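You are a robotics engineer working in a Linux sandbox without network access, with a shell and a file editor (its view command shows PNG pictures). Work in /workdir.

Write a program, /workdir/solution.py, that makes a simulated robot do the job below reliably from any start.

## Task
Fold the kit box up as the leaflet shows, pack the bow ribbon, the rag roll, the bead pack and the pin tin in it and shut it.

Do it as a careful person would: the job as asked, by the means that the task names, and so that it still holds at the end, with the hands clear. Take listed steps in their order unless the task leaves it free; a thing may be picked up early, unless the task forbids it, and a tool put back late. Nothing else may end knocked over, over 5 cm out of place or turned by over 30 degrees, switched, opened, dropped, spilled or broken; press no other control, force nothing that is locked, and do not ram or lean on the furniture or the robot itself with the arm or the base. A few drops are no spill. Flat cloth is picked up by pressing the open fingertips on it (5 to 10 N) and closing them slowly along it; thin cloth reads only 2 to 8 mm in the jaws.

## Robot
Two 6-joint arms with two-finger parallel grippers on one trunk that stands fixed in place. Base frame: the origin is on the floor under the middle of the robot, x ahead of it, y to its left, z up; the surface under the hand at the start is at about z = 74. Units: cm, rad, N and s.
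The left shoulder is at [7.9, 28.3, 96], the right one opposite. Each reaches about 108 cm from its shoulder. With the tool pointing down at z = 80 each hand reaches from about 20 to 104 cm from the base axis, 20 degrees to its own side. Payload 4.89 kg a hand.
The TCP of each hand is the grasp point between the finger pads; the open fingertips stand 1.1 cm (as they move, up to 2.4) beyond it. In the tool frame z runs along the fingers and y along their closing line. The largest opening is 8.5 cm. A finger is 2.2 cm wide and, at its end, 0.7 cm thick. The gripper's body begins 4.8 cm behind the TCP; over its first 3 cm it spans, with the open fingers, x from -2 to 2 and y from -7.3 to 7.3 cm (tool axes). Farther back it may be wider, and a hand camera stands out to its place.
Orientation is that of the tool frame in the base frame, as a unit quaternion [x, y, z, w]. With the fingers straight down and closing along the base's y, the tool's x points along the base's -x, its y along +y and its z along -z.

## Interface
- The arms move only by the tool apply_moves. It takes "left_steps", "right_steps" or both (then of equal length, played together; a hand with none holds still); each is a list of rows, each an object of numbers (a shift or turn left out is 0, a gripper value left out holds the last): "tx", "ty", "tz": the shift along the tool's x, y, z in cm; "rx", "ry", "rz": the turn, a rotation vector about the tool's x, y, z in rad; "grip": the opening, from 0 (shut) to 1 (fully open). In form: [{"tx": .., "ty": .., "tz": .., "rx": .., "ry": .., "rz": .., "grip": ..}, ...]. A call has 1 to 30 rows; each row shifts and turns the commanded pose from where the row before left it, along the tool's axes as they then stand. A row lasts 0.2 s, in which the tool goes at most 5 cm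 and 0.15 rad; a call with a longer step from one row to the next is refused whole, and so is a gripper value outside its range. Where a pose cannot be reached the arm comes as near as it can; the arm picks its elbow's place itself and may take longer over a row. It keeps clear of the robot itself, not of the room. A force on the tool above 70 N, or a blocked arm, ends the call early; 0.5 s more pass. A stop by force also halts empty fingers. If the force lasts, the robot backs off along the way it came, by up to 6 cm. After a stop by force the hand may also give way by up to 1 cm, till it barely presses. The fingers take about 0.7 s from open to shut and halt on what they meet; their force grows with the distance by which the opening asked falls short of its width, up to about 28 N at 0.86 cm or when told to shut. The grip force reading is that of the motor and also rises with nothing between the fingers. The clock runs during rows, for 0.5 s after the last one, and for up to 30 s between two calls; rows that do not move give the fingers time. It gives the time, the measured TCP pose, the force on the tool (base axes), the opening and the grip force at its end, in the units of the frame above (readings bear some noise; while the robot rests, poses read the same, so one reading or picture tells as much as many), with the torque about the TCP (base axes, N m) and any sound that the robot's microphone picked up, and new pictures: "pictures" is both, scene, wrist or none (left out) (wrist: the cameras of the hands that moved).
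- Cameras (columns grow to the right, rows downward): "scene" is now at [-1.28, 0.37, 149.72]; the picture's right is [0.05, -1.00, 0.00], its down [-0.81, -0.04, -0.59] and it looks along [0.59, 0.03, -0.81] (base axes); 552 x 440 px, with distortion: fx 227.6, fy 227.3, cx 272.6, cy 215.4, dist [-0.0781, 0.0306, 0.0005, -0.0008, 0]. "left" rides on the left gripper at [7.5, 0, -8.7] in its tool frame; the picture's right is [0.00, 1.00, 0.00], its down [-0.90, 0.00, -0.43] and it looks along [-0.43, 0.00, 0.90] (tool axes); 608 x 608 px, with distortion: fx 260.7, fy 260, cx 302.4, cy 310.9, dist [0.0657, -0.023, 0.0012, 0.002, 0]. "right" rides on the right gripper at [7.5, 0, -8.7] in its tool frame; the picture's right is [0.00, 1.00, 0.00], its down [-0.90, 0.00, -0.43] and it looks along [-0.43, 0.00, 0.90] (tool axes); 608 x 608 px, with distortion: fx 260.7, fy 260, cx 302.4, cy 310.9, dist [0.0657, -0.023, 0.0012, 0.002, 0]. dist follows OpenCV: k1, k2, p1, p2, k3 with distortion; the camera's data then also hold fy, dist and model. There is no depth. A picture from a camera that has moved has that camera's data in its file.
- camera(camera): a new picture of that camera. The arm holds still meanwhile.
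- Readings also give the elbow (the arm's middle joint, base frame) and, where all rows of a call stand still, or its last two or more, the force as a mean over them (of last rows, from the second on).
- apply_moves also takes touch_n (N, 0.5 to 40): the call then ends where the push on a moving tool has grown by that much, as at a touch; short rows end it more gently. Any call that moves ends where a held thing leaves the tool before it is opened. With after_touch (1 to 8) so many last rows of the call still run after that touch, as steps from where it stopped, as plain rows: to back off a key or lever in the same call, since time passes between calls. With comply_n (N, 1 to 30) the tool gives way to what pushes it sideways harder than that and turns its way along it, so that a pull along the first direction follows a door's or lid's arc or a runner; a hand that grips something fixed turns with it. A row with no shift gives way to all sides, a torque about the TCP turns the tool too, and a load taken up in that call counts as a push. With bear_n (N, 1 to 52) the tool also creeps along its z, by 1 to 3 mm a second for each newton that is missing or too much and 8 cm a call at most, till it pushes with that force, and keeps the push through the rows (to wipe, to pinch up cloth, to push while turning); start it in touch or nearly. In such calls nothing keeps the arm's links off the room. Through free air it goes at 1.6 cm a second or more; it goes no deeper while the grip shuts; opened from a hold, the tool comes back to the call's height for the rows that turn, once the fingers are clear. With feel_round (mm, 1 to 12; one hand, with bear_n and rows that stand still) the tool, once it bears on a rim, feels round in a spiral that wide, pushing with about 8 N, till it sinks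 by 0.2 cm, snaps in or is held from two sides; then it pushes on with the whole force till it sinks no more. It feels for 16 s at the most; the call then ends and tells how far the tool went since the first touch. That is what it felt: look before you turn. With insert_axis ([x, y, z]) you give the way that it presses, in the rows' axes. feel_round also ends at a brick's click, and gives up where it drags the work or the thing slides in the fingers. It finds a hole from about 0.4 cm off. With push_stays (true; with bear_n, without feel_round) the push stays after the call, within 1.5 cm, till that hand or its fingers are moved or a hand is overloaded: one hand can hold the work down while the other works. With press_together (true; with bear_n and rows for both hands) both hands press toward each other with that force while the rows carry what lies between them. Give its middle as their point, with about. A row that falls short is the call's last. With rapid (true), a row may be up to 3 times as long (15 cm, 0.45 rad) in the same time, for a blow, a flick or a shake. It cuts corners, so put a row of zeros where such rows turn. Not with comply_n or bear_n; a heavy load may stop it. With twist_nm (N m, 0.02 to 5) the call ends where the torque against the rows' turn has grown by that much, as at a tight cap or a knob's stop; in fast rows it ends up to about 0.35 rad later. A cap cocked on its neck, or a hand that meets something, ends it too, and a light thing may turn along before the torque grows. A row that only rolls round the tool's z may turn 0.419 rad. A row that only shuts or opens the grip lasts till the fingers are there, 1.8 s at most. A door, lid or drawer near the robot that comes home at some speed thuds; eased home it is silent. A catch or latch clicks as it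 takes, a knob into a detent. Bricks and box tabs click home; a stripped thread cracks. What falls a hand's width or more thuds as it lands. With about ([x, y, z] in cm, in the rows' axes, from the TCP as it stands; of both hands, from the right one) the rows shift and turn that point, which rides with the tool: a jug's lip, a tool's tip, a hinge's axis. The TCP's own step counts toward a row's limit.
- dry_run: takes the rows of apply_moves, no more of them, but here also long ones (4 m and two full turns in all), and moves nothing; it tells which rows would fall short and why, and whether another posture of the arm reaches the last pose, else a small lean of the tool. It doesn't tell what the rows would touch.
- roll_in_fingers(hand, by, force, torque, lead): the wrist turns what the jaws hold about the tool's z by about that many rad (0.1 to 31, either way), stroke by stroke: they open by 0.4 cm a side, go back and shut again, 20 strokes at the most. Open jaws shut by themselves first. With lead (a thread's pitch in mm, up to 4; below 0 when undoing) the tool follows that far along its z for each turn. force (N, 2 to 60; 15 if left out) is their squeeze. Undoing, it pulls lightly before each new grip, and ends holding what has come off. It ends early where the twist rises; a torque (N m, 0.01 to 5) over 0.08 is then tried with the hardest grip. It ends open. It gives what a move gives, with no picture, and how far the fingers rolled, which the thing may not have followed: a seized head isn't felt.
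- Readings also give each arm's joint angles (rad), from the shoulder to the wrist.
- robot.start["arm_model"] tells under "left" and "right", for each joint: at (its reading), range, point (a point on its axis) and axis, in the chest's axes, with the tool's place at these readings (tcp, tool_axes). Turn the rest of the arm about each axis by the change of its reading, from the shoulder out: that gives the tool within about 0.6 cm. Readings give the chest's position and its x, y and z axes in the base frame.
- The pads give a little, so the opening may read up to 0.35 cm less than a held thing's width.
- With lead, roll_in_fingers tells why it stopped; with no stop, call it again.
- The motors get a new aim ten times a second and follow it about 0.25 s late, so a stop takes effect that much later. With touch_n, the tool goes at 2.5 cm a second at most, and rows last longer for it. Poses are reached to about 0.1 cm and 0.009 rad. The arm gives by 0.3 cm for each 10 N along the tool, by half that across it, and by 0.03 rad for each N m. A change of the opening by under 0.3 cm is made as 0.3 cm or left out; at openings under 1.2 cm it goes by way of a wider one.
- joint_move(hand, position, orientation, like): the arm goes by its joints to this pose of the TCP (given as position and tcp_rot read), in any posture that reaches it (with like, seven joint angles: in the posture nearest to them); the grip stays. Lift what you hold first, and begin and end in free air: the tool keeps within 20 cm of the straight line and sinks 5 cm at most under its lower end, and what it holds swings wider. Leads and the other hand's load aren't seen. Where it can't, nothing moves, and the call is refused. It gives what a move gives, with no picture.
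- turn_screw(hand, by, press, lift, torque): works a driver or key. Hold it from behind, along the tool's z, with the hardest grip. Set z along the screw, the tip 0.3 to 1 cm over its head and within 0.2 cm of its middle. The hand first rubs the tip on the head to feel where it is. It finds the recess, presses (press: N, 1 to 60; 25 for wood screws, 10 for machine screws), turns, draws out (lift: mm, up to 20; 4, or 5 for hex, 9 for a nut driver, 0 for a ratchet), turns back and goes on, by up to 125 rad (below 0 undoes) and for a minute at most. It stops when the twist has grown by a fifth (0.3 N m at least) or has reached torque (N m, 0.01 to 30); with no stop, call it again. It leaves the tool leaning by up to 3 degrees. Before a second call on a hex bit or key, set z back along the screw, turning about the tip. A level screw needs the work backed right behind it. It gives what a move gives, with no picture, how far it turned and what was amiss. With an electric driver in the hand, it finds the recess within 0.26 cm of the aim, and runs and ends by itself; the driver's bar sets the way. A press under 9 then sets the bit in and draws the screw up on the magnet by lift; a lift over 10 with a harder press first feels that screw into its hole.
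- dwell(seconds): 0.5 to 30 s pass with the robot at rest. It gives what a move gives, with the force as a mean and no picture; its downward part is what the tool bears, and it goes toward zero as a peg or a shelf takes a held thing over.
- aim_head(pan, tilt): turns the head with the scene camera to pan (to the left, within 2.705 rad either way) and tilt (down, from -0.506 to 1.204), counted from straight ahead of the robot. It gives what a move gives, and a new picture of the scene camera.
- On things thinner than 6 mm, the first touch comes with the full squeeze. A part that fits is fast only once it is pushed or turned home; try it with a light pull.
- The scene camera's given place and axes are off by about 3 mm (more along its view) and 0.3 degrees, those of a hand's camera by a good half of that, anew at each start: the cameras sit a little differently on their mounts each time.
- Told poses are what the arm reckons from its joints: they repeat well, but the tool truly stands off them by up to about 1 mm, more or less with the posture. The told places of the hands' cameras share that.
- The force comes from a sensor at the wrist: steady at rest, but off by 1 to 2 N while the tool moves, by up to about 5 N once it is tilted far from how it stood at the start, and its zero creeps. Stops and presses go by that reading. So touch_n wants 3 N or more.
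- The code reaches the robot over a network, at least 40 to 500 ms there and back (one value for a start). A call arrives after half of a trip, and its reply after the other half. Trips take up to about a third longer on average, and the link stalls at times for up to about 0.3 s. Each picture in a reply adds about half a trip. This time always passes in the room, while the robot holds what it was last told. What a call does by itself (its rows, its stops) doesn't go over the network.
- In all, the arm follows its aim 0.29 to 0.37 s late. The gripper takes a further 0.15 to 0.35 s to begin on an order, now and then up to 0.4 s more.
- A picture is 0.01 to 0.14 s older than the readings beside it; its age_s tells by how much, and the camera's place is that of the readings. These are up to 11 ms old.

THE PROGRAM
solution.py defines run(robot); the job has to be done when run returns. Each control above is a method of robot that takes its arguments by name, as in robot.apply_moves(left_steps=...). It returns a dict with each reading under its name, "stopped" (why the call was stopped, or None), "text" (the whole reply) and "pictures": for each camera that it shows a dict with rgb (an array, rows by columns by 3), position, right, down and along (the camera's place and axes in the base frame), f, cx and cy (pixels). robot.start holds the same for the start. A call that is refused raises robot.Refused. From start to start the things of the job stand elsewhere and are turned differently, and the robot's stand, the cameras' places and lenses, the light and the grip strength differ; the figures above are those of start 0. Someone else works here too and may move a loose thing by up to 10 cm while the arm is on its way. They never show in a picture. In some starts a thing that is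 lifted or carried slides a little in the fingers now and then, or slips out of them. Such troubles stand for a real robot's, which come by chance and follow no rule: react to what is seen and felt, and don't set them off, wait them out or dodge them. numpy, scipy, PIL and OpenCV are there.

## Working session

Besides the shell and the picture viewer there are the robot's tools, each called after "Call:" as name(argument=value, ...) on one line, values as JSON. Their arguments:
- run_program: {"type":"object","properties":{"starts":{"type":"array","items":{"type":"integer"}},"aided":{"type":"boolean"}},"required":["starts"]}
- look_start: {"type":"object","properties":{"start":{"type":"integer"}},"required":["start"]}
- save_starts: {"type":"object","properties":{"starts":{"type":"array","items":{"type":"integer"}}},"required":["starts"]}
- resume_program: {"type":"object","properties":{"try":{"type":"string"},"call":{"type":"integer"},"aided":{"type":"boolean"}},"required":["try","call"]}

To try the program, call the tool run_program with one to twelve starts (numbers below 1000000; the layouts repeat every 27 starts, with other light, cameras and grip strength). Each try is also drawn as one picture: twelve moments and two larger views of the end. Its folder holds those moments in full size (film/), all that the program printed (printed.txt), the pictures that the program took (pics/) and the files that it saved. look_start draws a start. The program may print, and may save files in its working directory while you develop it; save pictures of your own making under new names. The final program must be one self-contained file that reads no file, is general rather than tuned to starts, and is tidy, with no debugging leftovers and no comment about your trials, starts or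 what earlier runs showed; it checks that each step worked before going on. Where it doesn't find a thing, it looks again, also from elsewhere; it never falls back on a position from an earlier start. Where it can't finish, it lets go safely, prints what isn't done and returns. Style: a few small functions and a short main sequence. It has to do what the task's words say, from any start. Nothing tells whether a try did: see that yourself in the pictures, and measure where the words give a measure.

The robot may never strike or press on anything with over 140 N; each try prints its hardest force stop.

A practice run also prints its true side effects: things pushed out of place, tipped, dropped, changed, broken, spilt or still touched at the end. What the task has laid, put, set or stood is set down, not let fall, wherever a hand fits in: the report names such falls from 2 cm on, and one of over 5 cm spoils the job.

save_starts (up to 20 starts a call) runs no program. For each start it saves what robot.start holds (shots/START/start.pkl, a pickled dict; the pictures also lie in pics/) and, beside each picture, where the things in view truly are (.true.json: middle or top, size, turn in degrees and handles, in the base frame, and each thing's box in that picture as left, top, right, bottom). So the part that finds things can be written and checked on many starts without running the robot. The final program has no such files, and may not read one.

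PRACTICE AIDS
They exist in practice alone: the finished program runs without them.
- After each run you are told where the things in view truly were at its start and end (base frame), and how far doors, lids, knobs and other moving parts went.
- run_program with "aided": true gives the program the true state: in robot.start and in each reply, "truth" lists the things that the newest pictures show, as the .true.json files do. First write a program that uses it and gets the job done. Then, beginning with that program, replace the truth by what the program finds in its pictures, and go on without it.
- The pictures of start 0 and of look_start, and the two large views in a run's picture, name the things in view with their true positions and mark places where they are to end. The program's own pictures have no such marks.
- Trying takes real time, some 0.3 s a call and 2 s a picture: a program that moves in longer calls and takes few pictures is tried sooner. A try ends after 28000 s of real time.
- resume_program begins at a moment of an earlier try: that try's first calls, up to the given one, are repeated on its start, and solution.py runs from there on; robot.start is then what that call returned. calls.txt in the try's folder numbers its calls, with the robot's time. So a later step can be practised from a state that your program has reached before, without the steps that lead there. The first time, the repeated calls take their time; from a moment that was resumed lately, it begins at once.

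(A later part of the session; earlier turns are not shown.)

```bash
cd /workdir && for s in 54 56 62 64 65 66 73 77 78 80; do echo == $s; grep -h "failed\|NO FIT\|stopped\|heard\|glance\|tuck_in 14\(1[0-9]\|0[0-9]\)XX" runs/096_start$s/log.txt | cut -c1-170; awk '/close_over/{p=1} p' runs/096_start$s/log.txt | grep -v push_lid | awk '{printf "%s ", ($2=="!" ? $7 $8 $9 $10 $11 $12 $13: $0)} END {print ""}' | sed 's/  */ /g' | cut -c1-420; done
```

```text
== 54
[880]    glance says moved [-0.1 -0.1]
[1240]    ! right lock_in 1284 heard: click, click [-0.9 -0.   1.1]
[1518]    glance says moved [-0.1 -0.1]
[2038]    ! left carry 1578 stopped in row 3 (left hand): the force on the tool changed by as much as was asked; the commanded pose now lies on the row's line, as far alo
[2063]    ! left transfer 1562 stopped in row 1 (left hand): the force on the tool changed by as much as was asked; the commanded pose now lies on the row's line, as far 
[2090]    ! left transfer 1562 stopped in row 1 (left hand): the force on the tool changed by as much as was asked; the commanded pose now lies on the row's line, as far 
[2114]    ! left transfer 1562 stopped in row 1 (left hand): the force on the tool changed by as much as was asked; the commanded pose now lies on the row's line, as far 
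[2141]    ! left transfer 1562 stopped in row 1 (left hand): the force on the tool changed by as much as was asked; the commanded pose now lies on the row's line, as far 
[2216] close_over left room 1.5 cost 0.0 [-0.3-0.92.3]gap4.5 [-1.1-0.21.3]gap7.0 [-0.3-3.23.3]gap3.5 [-0.1-1.11.8]gap5.2 [0.-1.61.9]gap5.2 [-1.4-0.71.7]gap7.0 [2298] ba=88 li=94 fl=45 moved -0.1 0.0 0.3 s 0.81 || fl:45/86 [2298] END run [] fr=90 to=90 in=90 ba=88 li=94 fl=45 ls=90 lw=91 lfe=90 lbe=89 rs=90 rw=93 rfe=90 rbe=88 cpu 95 
== 56
[217]    glance says moved [-0.2 -0.3]
[423]    ! right lift_edge 1080 stopped in row 4 (right hand): the force on the tool passed its limit at 70 N (the readings are from after the stop); the commanded pose i
[499]    glance says moved [-0.2 -0.2]
[561]    glance says moved [-0.1 -0.1]
[1129]    ! right lock_in 1284 heard: click, click [ 0.7  1.4 -0.9]
[1869]    ! left transfer 1562 stopped in row 1 (left hand): the force on the tool changed by as much as was asked; the commanded pose now lies on the row's line, as far 
[1890]    ! left transfer 1562 stopped in row 1 (left hand): the force on the tool changed by as much as was asked; the commanded pose now lies on the row's line, as far 
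[1916]    ! left transfer 1562 stopped in row 1 (left hand): the force on the tool changed by as much as was asked; the commanded pose now lies on the row's line, as far 
[2061] close_over left room 1.5 cost 0.0 [-0.6-0.31.]gap4.4 [0.23.1-0.8]gap7.0 [-1.-2.11.7]gap3.5 [-1.2-0.51.5]gap5.3 [-1.20.51.1]gap5.3 [0.20.-0.5]gap7.0 [2142] ba=89 li=91 fl=38 moved -0.0 -0.4 0.5 s 0.77 || fl:38/87 [2142] END run [] fr=90 to=90 in=90 ba=89 li=91 fl=38 ls=90 lw=100 lfe=90 lbe=91 rs=90 rw=92 rfe=90 rbe=93 cpu 105 
== 62
[995]    ! right lock_in 1284 heard: click, click [-0.3 -0.4 -0.2]
[1686]    ! right transfer 1562 stopped in row 1 (right hand): the force on the tool changed by as much as was asked; the commanded pose now lies on the row's line, as fa
[1715]    ! right transfer 1562 stopped in row 1 (right hand): the force on the tool changed by as much as was asked; the commanded pose now lies on the row's line, as fa
[1737]    ! right transfer 1562 stopped in row 1 (right hand): the force on the tool changed by as much as was asked; the commanded pose now lies on the row's line, as fa
[1762]    ! right transfer 1562 stopped in row 1 (right hand): the force on the tool changed by as much as was asked; the commanded pose now lies on the row's line, as fa
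[1887] close_over left room 1.5 cost 0.0 [-0.5-0.90.6]gap4.4 [-0.91.70.7]gap7.0 [1.2-3.71.4]gap3.5 [-0.9-0.81.1]gap5.2 [-0.6-0.90.5]gap5.2 [-1.-0.3-0.5]gap7.0 [1969] ba=88 li=94 fl=69 moved -0.0 -0.1 -0.4 s 0.84 || fl:69/86 [1969] END run [] fr=90 to=90 in=90 ba=88 li=94 fl=69 ls=90 lw=93 lfe=90 lbe=90 rs=90 rw=90 rfe=90 rbe=92 cpu 87 
== 64
[1047]    ! right lock_in 1284 heard: click, click [0.1 1.9 0.5]
[1757]    ! left carry 1578 stopped in row 3 (left hand): the force on the tool changed by as much as was asked; the commanded pose now lies on the row's line, as far alo
[1782]    ! left transfer 1562 stopped in row 1 (left hand): the force on the tool changed by as much as was asked; the commanded pose now lies on the row's line, as far 
[1815]    ! left transfer 1562 stopped in row 1 (left hand): the force on the tool changed by as much as was asked; the commanded pose now lies on the row's line, as far 
[1841]    ! left transfer 1562 stopped in row 1 (left hand): the force on the tool changed by as much as was asked; the commanded pose now lies on the row's line, as far 
[1872]    ! left transfer 1562 stopped in row 1 (left hand): the force on the tool changed by as much as was asked; the commanded pose now lies on the row's line, as far 
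[1956] close_over left room 1.5 cost 0.0 [-0.20.51.2]gap4.4 [0.12.1-0.3]gap7.1 [-0.3-1.1.2]gap3.5 [0.31.0.5]gap5.1 [-0.50.31.8]gap5.1 [0.21.7-0.2]gap7.1 [2045] ba=89 li=90 fl=89 lbe=81 rbe=78 moved 0.0 0.0 0.0 s 0.75 || li:90/94 lbe:81/90 rbe:78/90 [2045] END run [] fr=90 to=90 in=90 ba=89 li=90 fl=89 ls=90 lw=90 lfe=90 lbe=81 rs=90 rw=94 rfe=90 rbe=78 cpu 81 
== 65
[1044]    ! right lock_in 1284 heard: click, click [-0.5  0.4  0. ]
[1630]    ! right transfer 1560 stopped in row 7 (right hand): the held thing left the tool; the commanded pose is now the measured one [-0.2  0.2  0.6]
[1663]    ! right transfer 1562 stopped in row 1 (right hand): the force on the tool changed by as much as was asked; the commanded pose now lies on the row's line, as fa
[1686]    ! right transfer 1562 stopped in row 1 (right hand): the force on the tool changed by as much as was asked; the commanded pose now lies on the row's line, as fa
[1835] close_over left room 1.5 cost 0.0 [0.20.51.6]gap4.4 [-1.10.50.8]gap7.0 [-0.1-3.51.5]gap3.5 [1.4-0.82.2]gap5.2 [1.90.713.7]gap5.3 [-1.-0.60.5]gap7.0 [1920] ba=89 li=92 fl=73 moved -0.0 -0.1 0.2 s 0.82 || fl:73/86 [1920] END run [] fr=90 to=90 in=90 ba=89 li=92 fl=73 ls=90 lw=94 lfe=90 lbe=90 rs=90 rw=92 rfe=90 rbe=92 cpu 104 
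== 66
[874]    ! left lock_in 1284 heard: click, click [-0.7  3.2  6.9]
[1698]    ! left carry 1578 stopped in row 3 (left hand): the force on the tool changed by as much as was asked; the commanded pose now lies on the row's line, as far alo
[1720]    ! left transfer 1562 stopped in row 1 (left hand): the force on the tool changed by as much as was asked; the commanded pose now lies on the row's line, as far 
[1746]    ! left transfer 1562 stopped in row 1 (left hand): the force on the tool changed by as much as was asked; the commanded pose now lies on the row's line, as far 
[1767]    ! left transfer 1562 stopped in row 1 (left hand): the force on the tool changed by as much as was asked; the commanded pose now lies on the row's line, as far 
[1791]    ! left transfer 1562 stopped in row 1 (left hand): the force on the tool changed by as much as was asked; the commanded pose now lies on the row's line, as far 
[1929]    ! left tuck_in 1412 stopped in row 9 (left hand): the force on the tool changed by as much as was asked; the commanded pose now lies on the row's line, as far a
[1905] close_over left room 2.0 cost 0.0 [0.21.51.7]gap4.4 [0.51.60.8]gap7.0 [0.1-0.21.8]gap3.6 inrow9(lefthand):theforce [0.30.70.5]gap7.0 [0.41.30.7]gap6.2 [1950] ba=47 li=42 fl=71 moved 0.0 0.4 -0.3 s 0.77 || to:90/83 in:90/97 [1972] close_over left room 2.0 cost 0.0 [0.1.51.2]gap4.4 [-0.11.30.9]gap7.0 [0.-0.42.2]gap3.4 [-0.1.31.6]gap5.3 [0.61.31.7]gap5.3 [0.0.20.2]gap7.0 [2047] ba=88 li=95 fl=89 moved -0.0 0.1 -0
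== 73
[1065]    ! right lock_in 1284 heard: click, click [-0.2 -1.  -0.6]
[1776]    ! right transfer 1562 stopped in row 1 (right hand): the force on the tool changed by as much as was asked; the commanded pose now lies on the row's line, as fa
[2003]    ! left tuck_in 1412 stopped in row 24 (left hand): the force on the tool changed by as much as was asked; the commanded pose now lies on the row's line, as far 
[1973] close_over left room 1.5 cost 0.0 [-0.9-1.40.9]gap4.4 [-0.6-0.91.4]gap7.0 [-2.1-3.10.]gap3.6 inrow24(lefthand):theforce [-0.6-2.1.]gap7.0 [-1.1-1.4-0.7]gap6.2 [2023] ba=89 li=94 fl=72 lbe=81 rbe=84 moved 0.0 -0.0 0.1 s 0.81 || fl:72/87 lbe:81/90 rbe:84/90 [2023] END run [] fr=90 to=90 in=90 ba=89 li=94 fl=72 ls=90 lw=93 lfe=90 lbe=81 rs=90 rw=96 rfe=90 rbe=84 cpu 145 
== 77
[959]    ! right lock_in 1284 heard: click, click [-0.4 -0.8  0. ]
[1582]    ! right transfer 1562 stopped in row 1 (right hand): the force on the tool changed by as much as was asked; the commanded pose now lies on the row's line, as fa
[1606]    ! right transfer 1562 stopped in row 1 (right hand): the force on the tool changed by as much as was asked; the commanded pose now lies on the row's line, as fa
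[1632]    ! right transfer 1562 stopped in row 1 (right hand): the force on the tool changed by as much as was asked; the commanded pose now lies on the row's line, as fa
[1658]    ! right transfer 1562 stopped in row 1 (right hand): the force on the tool changed by as much as was asked; the commanded pose now lies on the row's line, as fa
[1787]    ! left tuck_in 1412 stopped in row 24 (left hand): the force on the tool changed by as much as was asked; the commanded pose now lies on the row's line, as far 
[1761] close_over left room 1.5 cost 0.0 [0.21.51.1]gap4.4 [-0.9-0.10.4]gap7.0 [0.6-1.21.2]gap3.7 inrow24(lefthand):theforce [-1.3-1.0.]gap7.0 [0.0.10.3]gap6.2 [1799] ba=96 li=83 fl=65 moved 0.0 -0.1 -0.1 s 0.75 || in:90/86 ba:96/88 li:83/94 OFF [-0.1 0.6 0.1] [1799] END run [] fr=90 to=90 in=90 ba=96 li=83 fl=65 ls=90 lw=88 lfe=90 lbe=91 rs=90 rw=91 rfe=90 rbe=91 cpu 100 
== 78
[1058]    ! right lock_in 1284 heard: click, click [ 0.   0.4 -0.3]
[1627]    ! right transfer 1562 stopped in row 1 (right hand): the force on the tool changed by as much as was asked; the commanded pose now lies on the row's line, as fa
[1655]    ! right transfer 1562 stopped in row 1 (right hand): the force on the tool changed by as much as was asked; the commanded pose now lies on the row's line, as fa
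[1679]    ! right transfer 1562 stopped in row 1 (right hand): the force on the tool changed by as much as was asked; the commanded pose now lies on the row's line, as fa
[1704]    ! right transfer 1562 stopped in row 1 (right hand): the force on the tool changed by as much as was asked; the commanded pose now lies on the row's line, as fa
[1804] close_over left room 1.5 cost 0.0 [0.2-0.42.]gap4.4 [-0.50.9-0.5]gap7.0 [-0.2-2.42.5]gap3.5 [0.1-0.42.6]gap5.2 [0.8-0.53.2]gap5.2 [-0.1-0.4-0.6]gap7.0 [1888] ba=88 li=92 fl=72 moved 0.1 -0.0 0.3 s 0.81 || fl:72/86 [1888] END run [] fr=90 to=90 in=90 ba=88 li=92 fl=72 ls=90 lw=98 lfe=90 lbe=93 rs=90 rw=96 rfe=90 rbe=91 cpu 110 
== 80
[1012]    ! right lock_in 1284 heard: click, click [ 0.7  0.4 -0.8]
[1588]    ! right transfer 1562 stopped in row 1 (right hand): the force on the tool changed by as much as was asked; the commanded pose now lies on the row's line, as fa
[1624]    ! right transfer 1562 stopped in row 1 (right hand): the force on the tool changed by as much as was asked; the commanded pose now lies on the row's line, as fa
[1651]    ! right transfer 1562 stopped in row 1 (right hand): the force on the tool changed by as much as was asked; the commanded pose now lies on the row's line, as fa
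[1678]    ! right transfer 1562 stopped in row 1 (right hand): the force on the tool changed by as much as was asked; the commanded pose now lies on the row's line, as fa
[1813] close_over left room 1.5 cost 0.0 [1.4-0.41.3]gap4.4 [0.11.80.4]gap7.0 [0.4-3.31.6]gap3.6 [0.6-0.11.5]gap5.2 [1.40.710.5]gap5.4 [1.20.3-0.9]gap7.0 [1915] ba=87 li=95 fl=70 moved 0.0 -0.3 -0.0 s 0.85 || fl:70/85 [1915] END run [] fr=90 to=90 in=90 ba=87 li=95 fl=70 ls=90 lw=94 lfe=90 lbe=89 rs=90 rw=90 rfe=90 rbe=90 cpu 102 
```

```bash
cd /workdir && cat pic.py mont.py | head -50; python3 pic.py 096_start59 1800 1962
```

```text
"""python3 pic.py RUN t0 t1 -> numbers of pictures taken between these times"""
import sys,glob,pickle,json,numpy as np
d=glob.glob(f'runs/{sys.argv[1]}*')[0]; t0,t1=map(float,sys.argv[2:4])
cams={f:np.array(json.load(open(f))['position']) for f in sorted(glob.glob(d+'/pics/*.json')) if 'true' not in f}
seen=set()
for r in pickle.load(open(d+'/record.pkl','rb')):
    if t0<=r['time']<=t1:
        out=[]
        for v in r['views']:
            out.append('|'.join(f.split('/')[-1][:-5].split('_')[0] for f,p in cams.items() if np.abs(p-v[1]['position']).max()<0.011))
        print('%.0f'%r['time'],r['kind'],*out)
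import sys,glob,cv2,numpy as np
d=glob.glob(f"runs/{sys.argv[1]}*")[0]; size=int(sys.argv[2]); ims=[]
for n in sys.argv[3:]:
    f=glob.glob(f'{d}/pics/{n}*.png')[0]; im=cv2.imread(f); im=cv2.resize(im,(size,size*im.shape[0]//im.shape[1]),interpolation=cv2.INTER_AREA)
    im=np.pad(im,((0,size-im.shape[0]),(0,0),(0,0))); cv2.putText(im,n,(5,20),0,0.6,(0,255,255),2); ims.append(im)
c=min(len(ims),max(1,1250//size))
while len(ims)%c: ims.append(0*ims[0])
cv2.imwrite('m1.png',np.vstack([np.hstack(ims[i:i+c]) for i in range(0,len(ims),c)]))
1805 measure 597 599
1827 glance 602
1851 measure 606 609
1877 glance 614
1889 glance 620
1959 measure 634 636
```

```bash
cd /workdir && python3 mont.py 096_start59 410 606 609 614 620 634 636
```

```text
(no output)
```

View /workdir/m1.png

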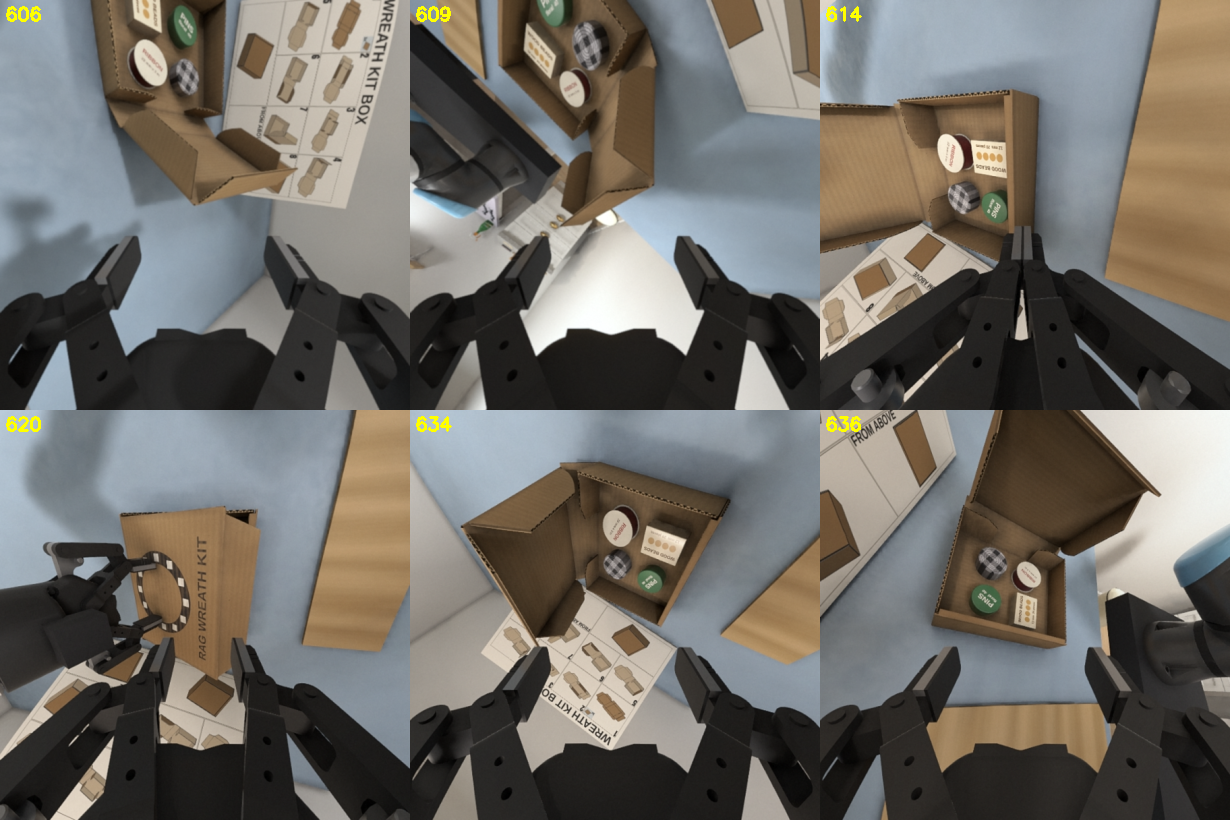

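```bash
cd /workdir; wc -l src/*.py; cat src/e_fold.py
```

```text
  290 src/a_geom.py
  191 src/b_see.py
  189 src/c_rig.py
  174 src/d_fit.py
  159 src/d_look.py
   53 src/dev.py
  454 src/e_fold.py
  147 src/f_pack.py
   46 src/g_main.py
  106 src/z_dev.py
 1809 total


# ---------------------------------------------------------------- side walls, wings and flap

def astride(site, inner, tilt, gap):
    """Jaws across a crease, tilted inward, with the inner fingertip at (out, up) of it."""
    crease, way, axes = site
    R = rot(np.cross(way, Z), tilt) @ axes
    out, up = np.array(inner) + gap / 2 * np.array([cos(tilt), sin(tilt)])
    return crease * [1, 1, 0] + out * way + up * Z + 1.1 * np.sign(np.round(axes[2, 0], 3)) * R[:, 0], R, gap


def stroke(site, length, start, push=0.0):
    """One finger pins the card, the other sticks to a low panel's edge and lifts it as the hand tilts."""
    inset, height = 7.9 - length * cos(start), max(length * sin(start), 0.2)
    poses = [astride(site, (-inset, 0.3), -2, 8.5)]
    for tilt in np.r_[[-2] * 6, np.arange(-2, 20, 1.0)]:
        tip = np.array([-inset, 0.3 + 0.7 * sin(max(tilt, 0))])
        foot = tip + height * np.array([-sin(tilt), cos(tilt)]) - [0, 0.15]
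        along, squeeze = foot @ [cos(tilt), sin(tilt)], np.interp(tilt, [-2, 2, 20], [0.6, 1.1, 1.4])
        gap = np.sqrt(along ** 2 + length ** 2 - foot @ foot) - along
        poses.append(astride(site, tip + [(squeeze + push * sin(tilt)) / 2, -push], tilt, gap - squeeze))
    return poses


def scoop(site, length, start, lead=0.4, sink=0.5):
    """Pinch a panel between its edge and its inner face, so that it stands up in the jaws."""
    height = min(length * sin(start) - 0.3, 2.4)

    def at(angle, gap):
        width = (0.3 + height * cos(angle)) / sin(angle)
        middle = length * cos(angle) + 0.15 * sin(angle) - width / 2
        return astride(site, (middle - gap / 2, length * sin(angle) - height - sink), 0, gap)
    angles = np.arange(start, 90.1, 0.5)
    widths = (0.3 + height * cos(angles)) / sin(angles)
    gaps = np.arange(widths[0] - lead, 1.2, -0.33)
    poses, angle = [at(start, widths[0] + 1.6)] + [at(start, gaps[0] if len(gaps) else 0.0)] * 6, start
    for gap in gaps[1:]:
        poses.append(at(angle, gap))
        angle = np.interp(-gap - lead, -widths, angles)
        poses.append(at(angle, gap))
    return poses + [at(a, 0.0) for a in np.r_[angle, np.linspace(angle, 90, 10)]], length - height - sink / 2


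def bend(site, radius, angle):
    """Shut jaws on a panel's faces."""
    return astride(site, (radius * cos(angle), 0.15 + radius * sin(angle)), angle - 90, 0.0)


def on_edge(site, length, angle, press):
    """Shut fingertips pressed on a panel's edge."""
    press = np.interp(angle, [95, 140], [press, 0.15])
    return astride(site, (length * cos(angle), 0.15 + length * sin(angle) + 0.15 * abs(cos(angle)) - press), 0, 0.0)


def span(name):
    """How far a panel reaches from its crease."""
    return ((PANELS[name].outline - PANELS[name].crease) @ PANELS[name].way).max()


def raising(angles, name, tilt):
    _, middle, way, _ = PANELS[name]
    across, length, jobs = np.cross(Z, way), span(name), []
    for at, camera, lean in itertools.product((0,) if name in WINGS else (0, -3, 3), (1, -1), (-24, -12, 0, 12, 24)):
        site = middle + at * across, way, rot(way, lean) @ upright(camera * across)
        first, *_, last = stroke(site, length, 0)
        poses = [raised(first, 7), first, last, scoop(site, length, 22)[0][0], bend(site, length - 1.6, tilt)]
        jobs.append(Option(abs(lean) / 15 + abs(at) / 10, poses, site))
    return Task(angles, jobs, touched=family(name))


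def lift_edge(cell, hand, site, length, start):
    """Make a stroke that bears on the card with about 24 N."""
    first = stroke(site, length, start)[0]
    cell.work(hand, [raised(first, z) for z in (3, 1.2, 0.5, 0.2, -0.1, -0.4, -0.7, -0.9)], step=2)
    push = 0.9 * np.clip(24 / max(cell.force(hand)[2], 1), 0.7, 1.7)
    cell.work(hand, stroke(site, length, start, push)[1:])
    tip, R, _ = cell.aim[hand]
    cell.move(hand, [(tip + push * Z, R, 8.5)] * 4 + posed([raised(first, 7)], cell.place))


def bend_over(cell, hand, site, length, start, tilt, hold):
    (first, *poses), radius = scoop(site, length, start)
    tilts = [bend(site, radius, angle) for angle in np.linspace(90, tilt, 12)]
    cell.work(hand, [raised(first, 5), raised(first, 1), first], step=2)
    cell.work(hand, poses + tilts[:1] * 2 + tilts)
    cell.wait(hold)
    free = gaping(tilts[0], 4 if tilt > 140 else 6)
    cell.work(hand, tilts[::-2] + tilts[:1] + [free] * 5 + [raised(free, 6)])


def topple(cell, hand, site, length, start, end):
    """Press on a standing panel's edge with about 8 N and drag it inward and down."""
    first = on_edge(site, length, start, 0.35)
    cell.work(hand, [raised(first, 3)] * 5 + [raised(first, 0.8)], step=2)
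    idle = cell.force(hand)[2]
    cell.work(hand, [first] * 3, step=0.4)
    press = 0.35 * np.clip(8 / max(cell.force(hand)[2] - idle, 1), 1, 2)
    poses = [on_edge(site, length, angle, press) for angle in np.r_[start, np.linspace(start, end, 28)]]
    cell.work(hand, poses)
    cell.wait(0.5 if end < 170 else 15)
    cell.work(hand, [raised(pose, 0.5 + press - 0.35) for pose in poses[:5:-3]] + [raised(first, 6)])


def fold_up(cell, name, least, tilt, hold, end):
    """Lift a panel by strokes, bend it over in the jaws, and press it farther if it still springs back too far."""
    length = span(name)
    for _ in range(10):
        if cell.angles[name] >= least:
            return
        choice = approach(cell, raising(cell.angles, name, tilt))
        hand, site, start = choice.hand, choice.job.data, max(cell.angles[name], 0)
        if length * sin(start) < 1.7:
            lift_edge(cell, hand, site, length, start)
            expected = start + 9
        elif start < least - 16 or not end:
            tilt += 1.6 * (least + 6 - start) * (start > least - 16)
            bend_over(cell, hand, site, length, start, tilt, hold)
            expected = 0.6 * (tilt - 15) + hold / 6
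        else:
            topple(cell, hand, site, length, start, end)
            expected, end = 0.6 * (end - 15), min(end + 4, 172)
        look(cell, hand, **{name: expected})
    raise Failed(f'the {name} does not stand')


def raise_sides(cell):
    """The side that is the easier to get at comes first, since the box can only be turned by a standing wall."""
    for name in sorted(SIDES, key=lambda side: -best_slide(cell, [raising(cell.angles, side, 149)])[0]):
        fold_up(cell, name, 82, 149, 30, 160)


# ---------------------------------------------------------------- ears

def pin_options(spots):
    """Open fingertips on the card, leaning about their closing line with the camera on top."""
    options = []
    for (x, y), way, lean in itertools.product(spots, range(0, 360, 30), (10, 25, 38)):
        R = rot(np.cross(Z, heading(way)), lean) @ upright(-heading(way))
        pose = np.array([x, y, 0.3 + 1.1 * sin(lean)]) - 1.1 * cos(lean) * heading(way), R, 8.0
        options.append(Option(lean / 100, [raised(pose, 7), pose]))
    return options


def pin(cell, hand, pose):
    """Press the card onto the table; the push stays while the other hand works."""
    cell.work(hand, [raised(pose, 1.5), raised(pose, 0.05)], step=2)
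    cell.move(hand, [cell.aim[hand]] * 8, bear_n=25, push_stays=True, insert_axis=(pose[1].T @ -Z).tolist())


def ear_grip(name, angles, turn, camera, lean):
    """Jaws on an ear's faces, with the fingers along its crease."""
    _, crease, way, _ = PANELS[name]
    out = np.sign(crease[0]) * X
    grip = crease + 5.2 * way, rot(Z, lean) @ np.column_stack([camera * way, np.cross(-out, camera * way), -out]), 0.0
    return carried([grip], *folded(name, {**upheld(angles), name: turn}))[0]


def turning_in(angles, name, over):
    jobs = []
    for camera, lean in itertools.product((1, -1), (0, 15, -15)):
        path = [ear_grip(name, angles, turn, camera, lean) for turn in np.linspace(angles[name], over, 24)]
        above, clear = (backed(gaping(ear_grip(name, angles, turn, camera, lean), 3), 7) for turn in (angles[name], 97))
        jobs.append(Option(abs(lean) / 15, [above] + path[::4] + [path[-1], clear], path))
    pins = pin_options(itertools.product((-4, 4), (-17.5, 19, 27)))
    return Task(angles, jobs, pins, touched=(name, PANELS[name].parent))


def fold_ear(cell, name, over=157):
    """Roll an ear inward in the jaws, while the other hand keeps the box from turning along."""
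    corner = PANELS[name].crease * Y + PANELS[PANELS[name].parent].crease * X
    for _ in range(4):
        start = cell.angles[name]
        if start >= 88:
            return
        _, _, hand, job, hold = approach(cell, turning_in(cell.angles, name, over))
        path, end = job.data, int(np.interp(97, [start, over], [0, 23]))
        pin(cell, OTHER[hand], hold.poses[1])
        cell.work(hand, [gaping(path[0], 3)] + path[:1] * 5, step=2)
        lifted = [raised(turned(pose, corner, X, 1.5 * np.sign(corner[1])), 0.25) for pose in path]
        cell.work(hand, lifted)
        cell.wait(12)
        free = gaping(path[end], 3)
        cell.work(hand, lifted[:end:-1] + [path[end]] + [free] * 4 + [backed(free, 7)])
        cell.work(OTHER[hand], [raised(hold.poses[1], 1.5), hold.poses[0]], step=2)
        look(cell, hand, **{name: 0.65 * (over - 15)})
        over = min(over + 5, 167) if cell.angles[name] > 70 else over
    if cell.angles[name] < 88:
        raise Failed(f'the {name} does not stay in')


# ---------------------------------------------------------------- front and back wall

def tipping(angles, wall):
    """The grip is high and near the pivot and bears on the table, so that the box tips even if it slips in the jaws."""
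    _, pivot, ahead, _ = PANELS[wall]
    axis, turns, jobs = np.cross(Z, ahead), np.linspace(0, 92, 31), []
    for name, camera, lean in itertools.product(SIDES, (1, -1), (45, 53, 35, 25)[:4 if wall == 'front' else 2]):
        _, crease, way, _ = PANELS[name]
        R, t = folded(name, upheld(angles))
        grip = R @ (crease + 2.9 * way + 7.5 * ahead) + t, R @ np.column_stack([camera * Y, np.cross(-way, camera * Y), -way]), 0.0
        grip = turned(grip, grip[0], R @ Z * np.sign(R[0, 2] * axis[0]), -lean)
        path = [raised(turned(grip, pivot, axis, turn), -min(turn / 50, 0.25)) for turn in turns]
        jobs.append(Option(abs(lean - 45) / 30, [gaping(shifted(backed(grip, 2), 4.5 * R @ way), 3)] + path[::6], path))
    tips = [(rot(axis, turn), pivot - rot(axis, turn) @ pivot) for turn in np.r_[0, turns[::6]]]
    return Task(angles, jobs, touched=SIDES + EARS + (wall,), footing=np.r_[FOOTING, PANELS[wall].outline], tips=tips)


def tip_over(cell, wall, least):
    """Hold a side wall and tip the box onto its front or back wall, so that the table folds that wall."""
    for _ in range(4):
        if cell.angles[wall] >= least:
            return
        _, _, hand, (_, (above, *_), path), _ = approach(cell, tipping(cell.angles, wall))
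        free = gaping(path[0], 3)
        cell.work(hand, [backed(free, 2), free] + path[:1] * 6, step=2)
        cell.work(hand, path[1:])
        cell.wait(20)
        cell.work(hand, path[::-1] + [free] * 5 + [backed(free, 2), above])
        look(cell, hand, **{wall: 38})
    if cell.angles[wall] < least - 6:
        raise Failed(f'the {wall} wall does not rise')


def on_inner(front, top, inner, along, lift):
    return on_panel('inner', dict(zip(ROLL, (front, top, inner))), np.array([0, -15.14 - along, -lift]))


def finger_on(state, camera):
    """state: the box's drift, the three creases, distance along the inner wall, lift off it, lean, gap, finger (-1 outer, 1 inner)."""
    drift, *spot, lean, gap, finger = state
    turn = rot(X, -lean)
    return on_inner(*spot) + drift * Y - finger * gap / 2 * turn @ Y, turn @ upright(camera * X), gap


def gripping(front, top, inner, along=3.3, gap=0):
    return 0, front, top, inner, along, -0.15, front + top + inner - 90, gap, 0


def squeezing(top, inner, less):
    """One fingertip on the inner wall and one on the front wall, equally far from their fold."""
    line = on_inner(90, top, inner, 3.5, 0) - on_panel('front', {'front': 90}, np.array([0, -11, 0]))
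    return 1, 90, top, inner, 3.5, -0.2, -np.degrees(np.arctan2(line[2], line[1])), norm(line) - less, 1


# States of the front wall and the hand, and the rows to each: bend the wall in the jaws, hold it down
# with the outer finger, hand it over to the inner one, reach round the front wall and squeeze.
ROLLING = [(gripping(88, 12, 12), 12), (gripping(91, 35, 29), 10), ((0, 91, 35, 29, 3.3, 0, 65, 0.3, -1), 1),
           ((0, 91, 36, 30, 3.3, 0, 64, 3, -1), 8), ((0, 91, 42, 33, 3.3, 0, 20, 3, -1), 10), ((0, 91, 45, 35, 3.3, 0, -15, 3, -1), 8),
           ((0.3, 91, 45, 35, 3.3, 0, -15, 0, -1), 14), ((0.4, 91, 45, 35, 3.3, 0, 0, 0, 1), 5),
           ((0.6, 91, 50, 34, 3.3, 0, 5, 6.5, 1), 24), ((0.6, 91, 60, 28, 3.3, 0, -35, 6.5, 1), 10),
           (squeezing(68, 22, 0.2), 6), (squeezing(90, 35, 0.5), 8), (squeezing(90, 60, 0.5), 8)]


def pinching(camera, height, gap):
    return np.array([0, -7.82 + max(gap - 1, 0) / 2, height]), upright(camera * X), gap


def rolling_in(angles):
    now = [angles[name] for name in ROLL]
    states = [gripping(*now, 9, 3), gripping(*now, gap=3), gripping(*now)] + [state for state, _ in ROLLING]
    jobs = [Option(0, [finger_on(state, camera) for state in states], camera) for camera in (1, -1)]
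    return Task(angles, jobs, touched=EARS[:2], held=ROLL)


def pinch_walls(cell, hand, camera):
    """Shut the jaws on the front wall, the ears and the inner wall; tells whether these lie flat together."""
    shut = pinching(camera, 1, 0)
    cell.work(hand, [pinching(camera, 1, gap) for gap in (3.2, 2.8, 2.4, 2, 1.6, 1.2)] + [shut] * 6)
    for lean in (0, 6, -6, 0, 6, -6, 0):
        if cell.reply[hand + '_finger_gap'] > 1.15:
            cell.work(hand, [turned(shut, shut[0], X, lean)] * 12)
    return 0.7 < cell.reply[hand + '_finger_gap'] <= 1.15


def lock_in(cell, hand, camera):
    """Draw the pinched inner wall down till both its tabs click, and press the wall's top flat."""
    shut, heard, tries = pinching(camera, 1, 0), cell.clicks, 0
    cell.work(hand, [pinching(camera, z, 3.2) for z in (2.2, 2.2, 2.2, 1.5)])
    while tries < 3 and cell.clicks < heard + 2 and pinch_walls(cell, hand, camera):
        cell.work(hand, [raised(shut, -1.8)] * 3 + [shut], step=0.3)
        cell.work(hand, [gaping(shut, 3.2)] * 4)
        tries += 1
    cell.work(hand, [gaping(shut, 8.5)] * 6 + [raised(gaping(shut, 8.5), 9)])
    if tries:
        top = shifted(shut, 0.1 * Y + 3 * Z)
        cell.work(hand, [raised(top, 5)] * 5 + [raised(top, 2), top, top, raised(top, 7)], step=0.7)


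def roll_in(cell):
    """Roll the inner wall over the ears and lock it."""
    for _ in range(3):
        if locked(cell.angles):
            return cell.angles.update(dict.fromkeys(SIDES + EARS[:2] + ROLL, 90.0))
        tip_over(cell, 'front', 35)
        _, _, hand, (_, (_, around, grip, *_), camera), _ = approach(cell, rolling_in(cell.angles))
        cell.work(hand, [around] + [grip] * 5, step=2)
        state = gripping(*(cell.angles[name] for name in ROLL))
        for key, n in ROLLING:
            cell.work(hand, [finger_on(s, camera) for s in between([state, key], n)])
            state = key
        lock_in(cell, hand, camera)
        cell.place = stepped(cell.place, Y)
        look(cell, hand, front=90, top=90, inner=90)
    raise Failed('the inner wall does not lock')


# ---------------------------------------------------------------- the lid

def lifting_lid(angles):
    states = between([(angles['back'], angles['lid']), (40, 56)], 14) + between([(40, 56), (42, 25)], 7)
    jobs = []
    for wing, camera, lean, y in itertools.product(WINGS, (1, -1), (30, 40, 50, 60), (21, 23, 25)):
        grip = np.array([PANELS[wing].crease[0], y, 0.6 + 1.1 * sin(lean)]), rot(X, -lean) @ upright(camera * Y), 0.0
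        path = [raised(carried([grip], *folded('lid', {'back': back, 'lid': lid}))[0], 0.05)
                for back, lid in [(angles['back'], angles['lid'])] + states]
        R, t = folded('lid', {'back': 42, 'lid': 25})
        path.append(turned(path[-1], R @ PANELS[wing].crease + t, R @ np.cross(PANELS[wing].way, Z), 10))
        clear = backed(gaping(path[-1], 3.5), 7)
        jobs.append(Option(lean / 100, [backed(gaping(path[0], 3), 7)] + path[:15:7] + [clear], path))
    return Task(angles, jobs, touched=LID)


def raise_lid(cell):
    """Take the lid by a wing and bend it up, so that it can be pushed from behind."""
    for _ in range(3):
        if cell.angles['back'] + cell.angles['lid'] > 52:
            return
        _, _, hand, (_, (*_, clear), path), _ = approach(cell, lifting_lid(cell.angles))
        cell.work(hand, [gaping(path[0], 3)] + path[:1] * 5, step=2)
        cell.work(hand, path[1:] + [gaping(path[-1], 3.5)] * 4 + [clear])
        look(cell, hand, back=42, lid=22)
    if cell.angles['back'] + cell.angles['lid'] < 45:
        raise Failed('the lid does not rise')


def leaning(point, lean, aside):
    """Both fingertips against something from behind."""
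    turn = rot(X, -lean)
    return point + aside * X + 1.1 * turn @ Y, turn @ upright(Y), 7.0


def behind_lid(state, aside):
    """On the lid's back, or on its top edge while that stands out farther."""
    back, total, along, lean = state
    point, edge = on_panel('lid', {'back': back, 'lid': total - back}, np.array([[0, 14.45 + along, 0], [0, 31.9, 0]]))
    return leaning(np.array([0, max(point[1], edge[1]), point[2]]), lean, aside)


def on_flap(state, camera):
    """One fingertip on the flap, 2.6 cm from the lid, and the other just over the lid."""
    total, flap, tilt, slack = state
    gap = 2.6 * sin(flap) / sin(180 - total + tilt) + slack
    point = on_panel('flap', {'back': 90, 'lid': total - 90, 'flap': flap}, np.array([0, 34.35, 0]))
    return point + gap / 2 * rot(X, tilt) @ Y, rot(X, tilt) @ upright(camera * X), gap


def on_lid(state, camera):
    total, tilt, gap = state
    point = on_panel('lid', {'back': 90, 'lid': total - 90}, np.array([0, 28.3, 0]))
    return point - gap / 2 * rot(X, tilt) @ Y, rot(X, tilt) @ upright(camera * X), gap


def closing(angles):
    """One hand pushes the lid over.  The other follows the flap's arc till it meets it, wherever it stands, and tucks it in."""
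    back, total = angles['back'], angles['back'] + angles['lid']
    keys = [(back, total, 15, 0)] + [key for key in ((62, 90, 14.5, 0), (88, 128, 14.3, 0), (90, 138, 12, 10), (90, 155, 7.5, 20))
                                     if key[1] > min(total + 5, 154)]
    pins = []
    for aside in (0, 2.5, -2.5):
        push = [behind_lid(state, aside) for state in keys[:1] + between(keys, 7)]
        first, stop = shifted(push[0], 1.5 * Y), leaning(np.array([0, 9.35, 4.3]), 15, aside)
        pins.append(Option(abs(aside) / 5, [backed(first, 6), first, push[-1], stop], push))
    tuck = [(145, 64, 12, 0.9), (158, 70, 15, 0.3), (158, 88, 22, 0.3), (159, 108, 30, 0.3), (167, 108, 30, 0.3)]
    jobs = []
    for camera in (1, -1):
        poses = [on_flap(state, camera) for state in tuck]
        down = [on_lid(state, camera) for state in between([(167, 30, poses[-1][2]), (171, 16, 4.8), (175, 8, 5.2), (181.5, 8, 5.2)], 7)]
        block, paths = (np.array([0, -10.1, 3.5]), poses[-1][1], 0.0), ([on_flap(state, camera) for state in tuck[:1] + between(tuck, 7)], down)
        jobs.append(Option(0, [backed(block, 8), block, backed(poses[0], 5)] + poses + down[-1:] + [raised(down[-1], 7)], paths))
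    return Task(angles, jobs, pins, touched=ROLL, held=LID)


def push_lid(cell, hand, ready, block, above, push):
    """Push the lid over from behind, while a fingertip at the front wall keeps the box from sliding off."""
    cell.work(hand, [backed(block, 2), block], step=2)
    cell.work(OTHER[hand], push[:-7])
    cell.work(hand, [ready])
    cell.work(OTHER[hand], push[-7:])
    cell.work(hand, [above])
    cell.place = stepped(cell.place, -0.3 * Y)
    cell.angles.update(back=88, lid=65)
    return norm(cell.force(OTHER[hand])) < 30 and unmoved(cell, hand, 0.3)


def hold_down(cell, hand, pose):
    """Keep the lid pressed till its creases have set, and let go gently."""
    cell.wait(30)
    cell.work(hand, [raised(pose, 1)], step=0.2)
    cell.work(hand, [raised(pose, 7)], step=1)


def tuck_in(cell, hand, above, tuck, down, stop):
    """Bend the flap in behind the front wall and press the lid down, while the other hand backs the box."""
    rear = OTHER[hand]
    cell.work(hand, tuck[:8], step=2)
    cell.work(rear, [shifted(stop, Y + 4 * Z), shifted(stop, Y), stop], step=2)
    cell.work(hand, tuck[8:22])
    tucked = cell.work(hand, tuck[22:] + down[:-4], touch_n=10)
    if tucked:
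        cell.work(hand, down[-4:])
    cell.work(rear, [shifted(stop, Y), shifted(stop, 8 * Y + Z)], step=2)
    if tucked:
        hold_down(cell, hand, down[-1])
    else:
        tip, R, gap = cell.aim[hand]
        cell.move(hand, [raised((tip, R, gap + 1), z) for z in (0, 0, 0.5, 1, 2, 4, 8, 12)], step=2)
    return tucked


def close_over(cell):
    raise_lid(cell)
    _, _, hand, (_, (ready, block, above, *_), (tuck, down)), (_, (behind, first, _, stop), push) = approach(cell, closing(cell.angles))
    if not push_lid(cell, hand, ready, block, above, [first] + push):
        cell.work(OTHER[hand], push[::-1] + [first, behind])
    elif tuck_in(cell, hand, above, tuck, down, stop):
        return look(cell, hand, back=88, lid=91, flap=89)
    look(cell, hand, back=50, lid=40, flap=72)


def pressing(angles):
    totals, jobs = np.linspace(angles['back'] + angles['lid'] - 6, 181.5, 14), []
    for way in range(0, 360, 45):
        path = [(on_lid((total, 0, 0), 1)[0], upright(heading(way)), 0.0) for total in totals]
        jobs.append(Option(0, [raised(path[0], 6), path[-1]], path))
    return Task(angles, jobs, touched=ROLL + LID)


def press_lid(cell):
    """Press home a lid whose flap is already behind the front wall."""
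    _, _, hand, (_, _, path), _ = approach(cell, pressing(cell.angles))
    cell.work(hand, path, step=1, touch_n=25)
    hold_down(cell, hand, posed([cell.aim[hand]], inverse(cell.place))[0])
    look(cell, hand, back=88, lid=91, flap=89)


def shut_lid(cell):
    for tries_left in (3, 2, 1, 0):
        total = cell.angles['back'] + cell.angles['lid']
        if total > 176:
            return
        if not tries_left:
            raise Failed('the lid does not stay shut')
        (press_lid if total > 158 else close_over)(cell)
```

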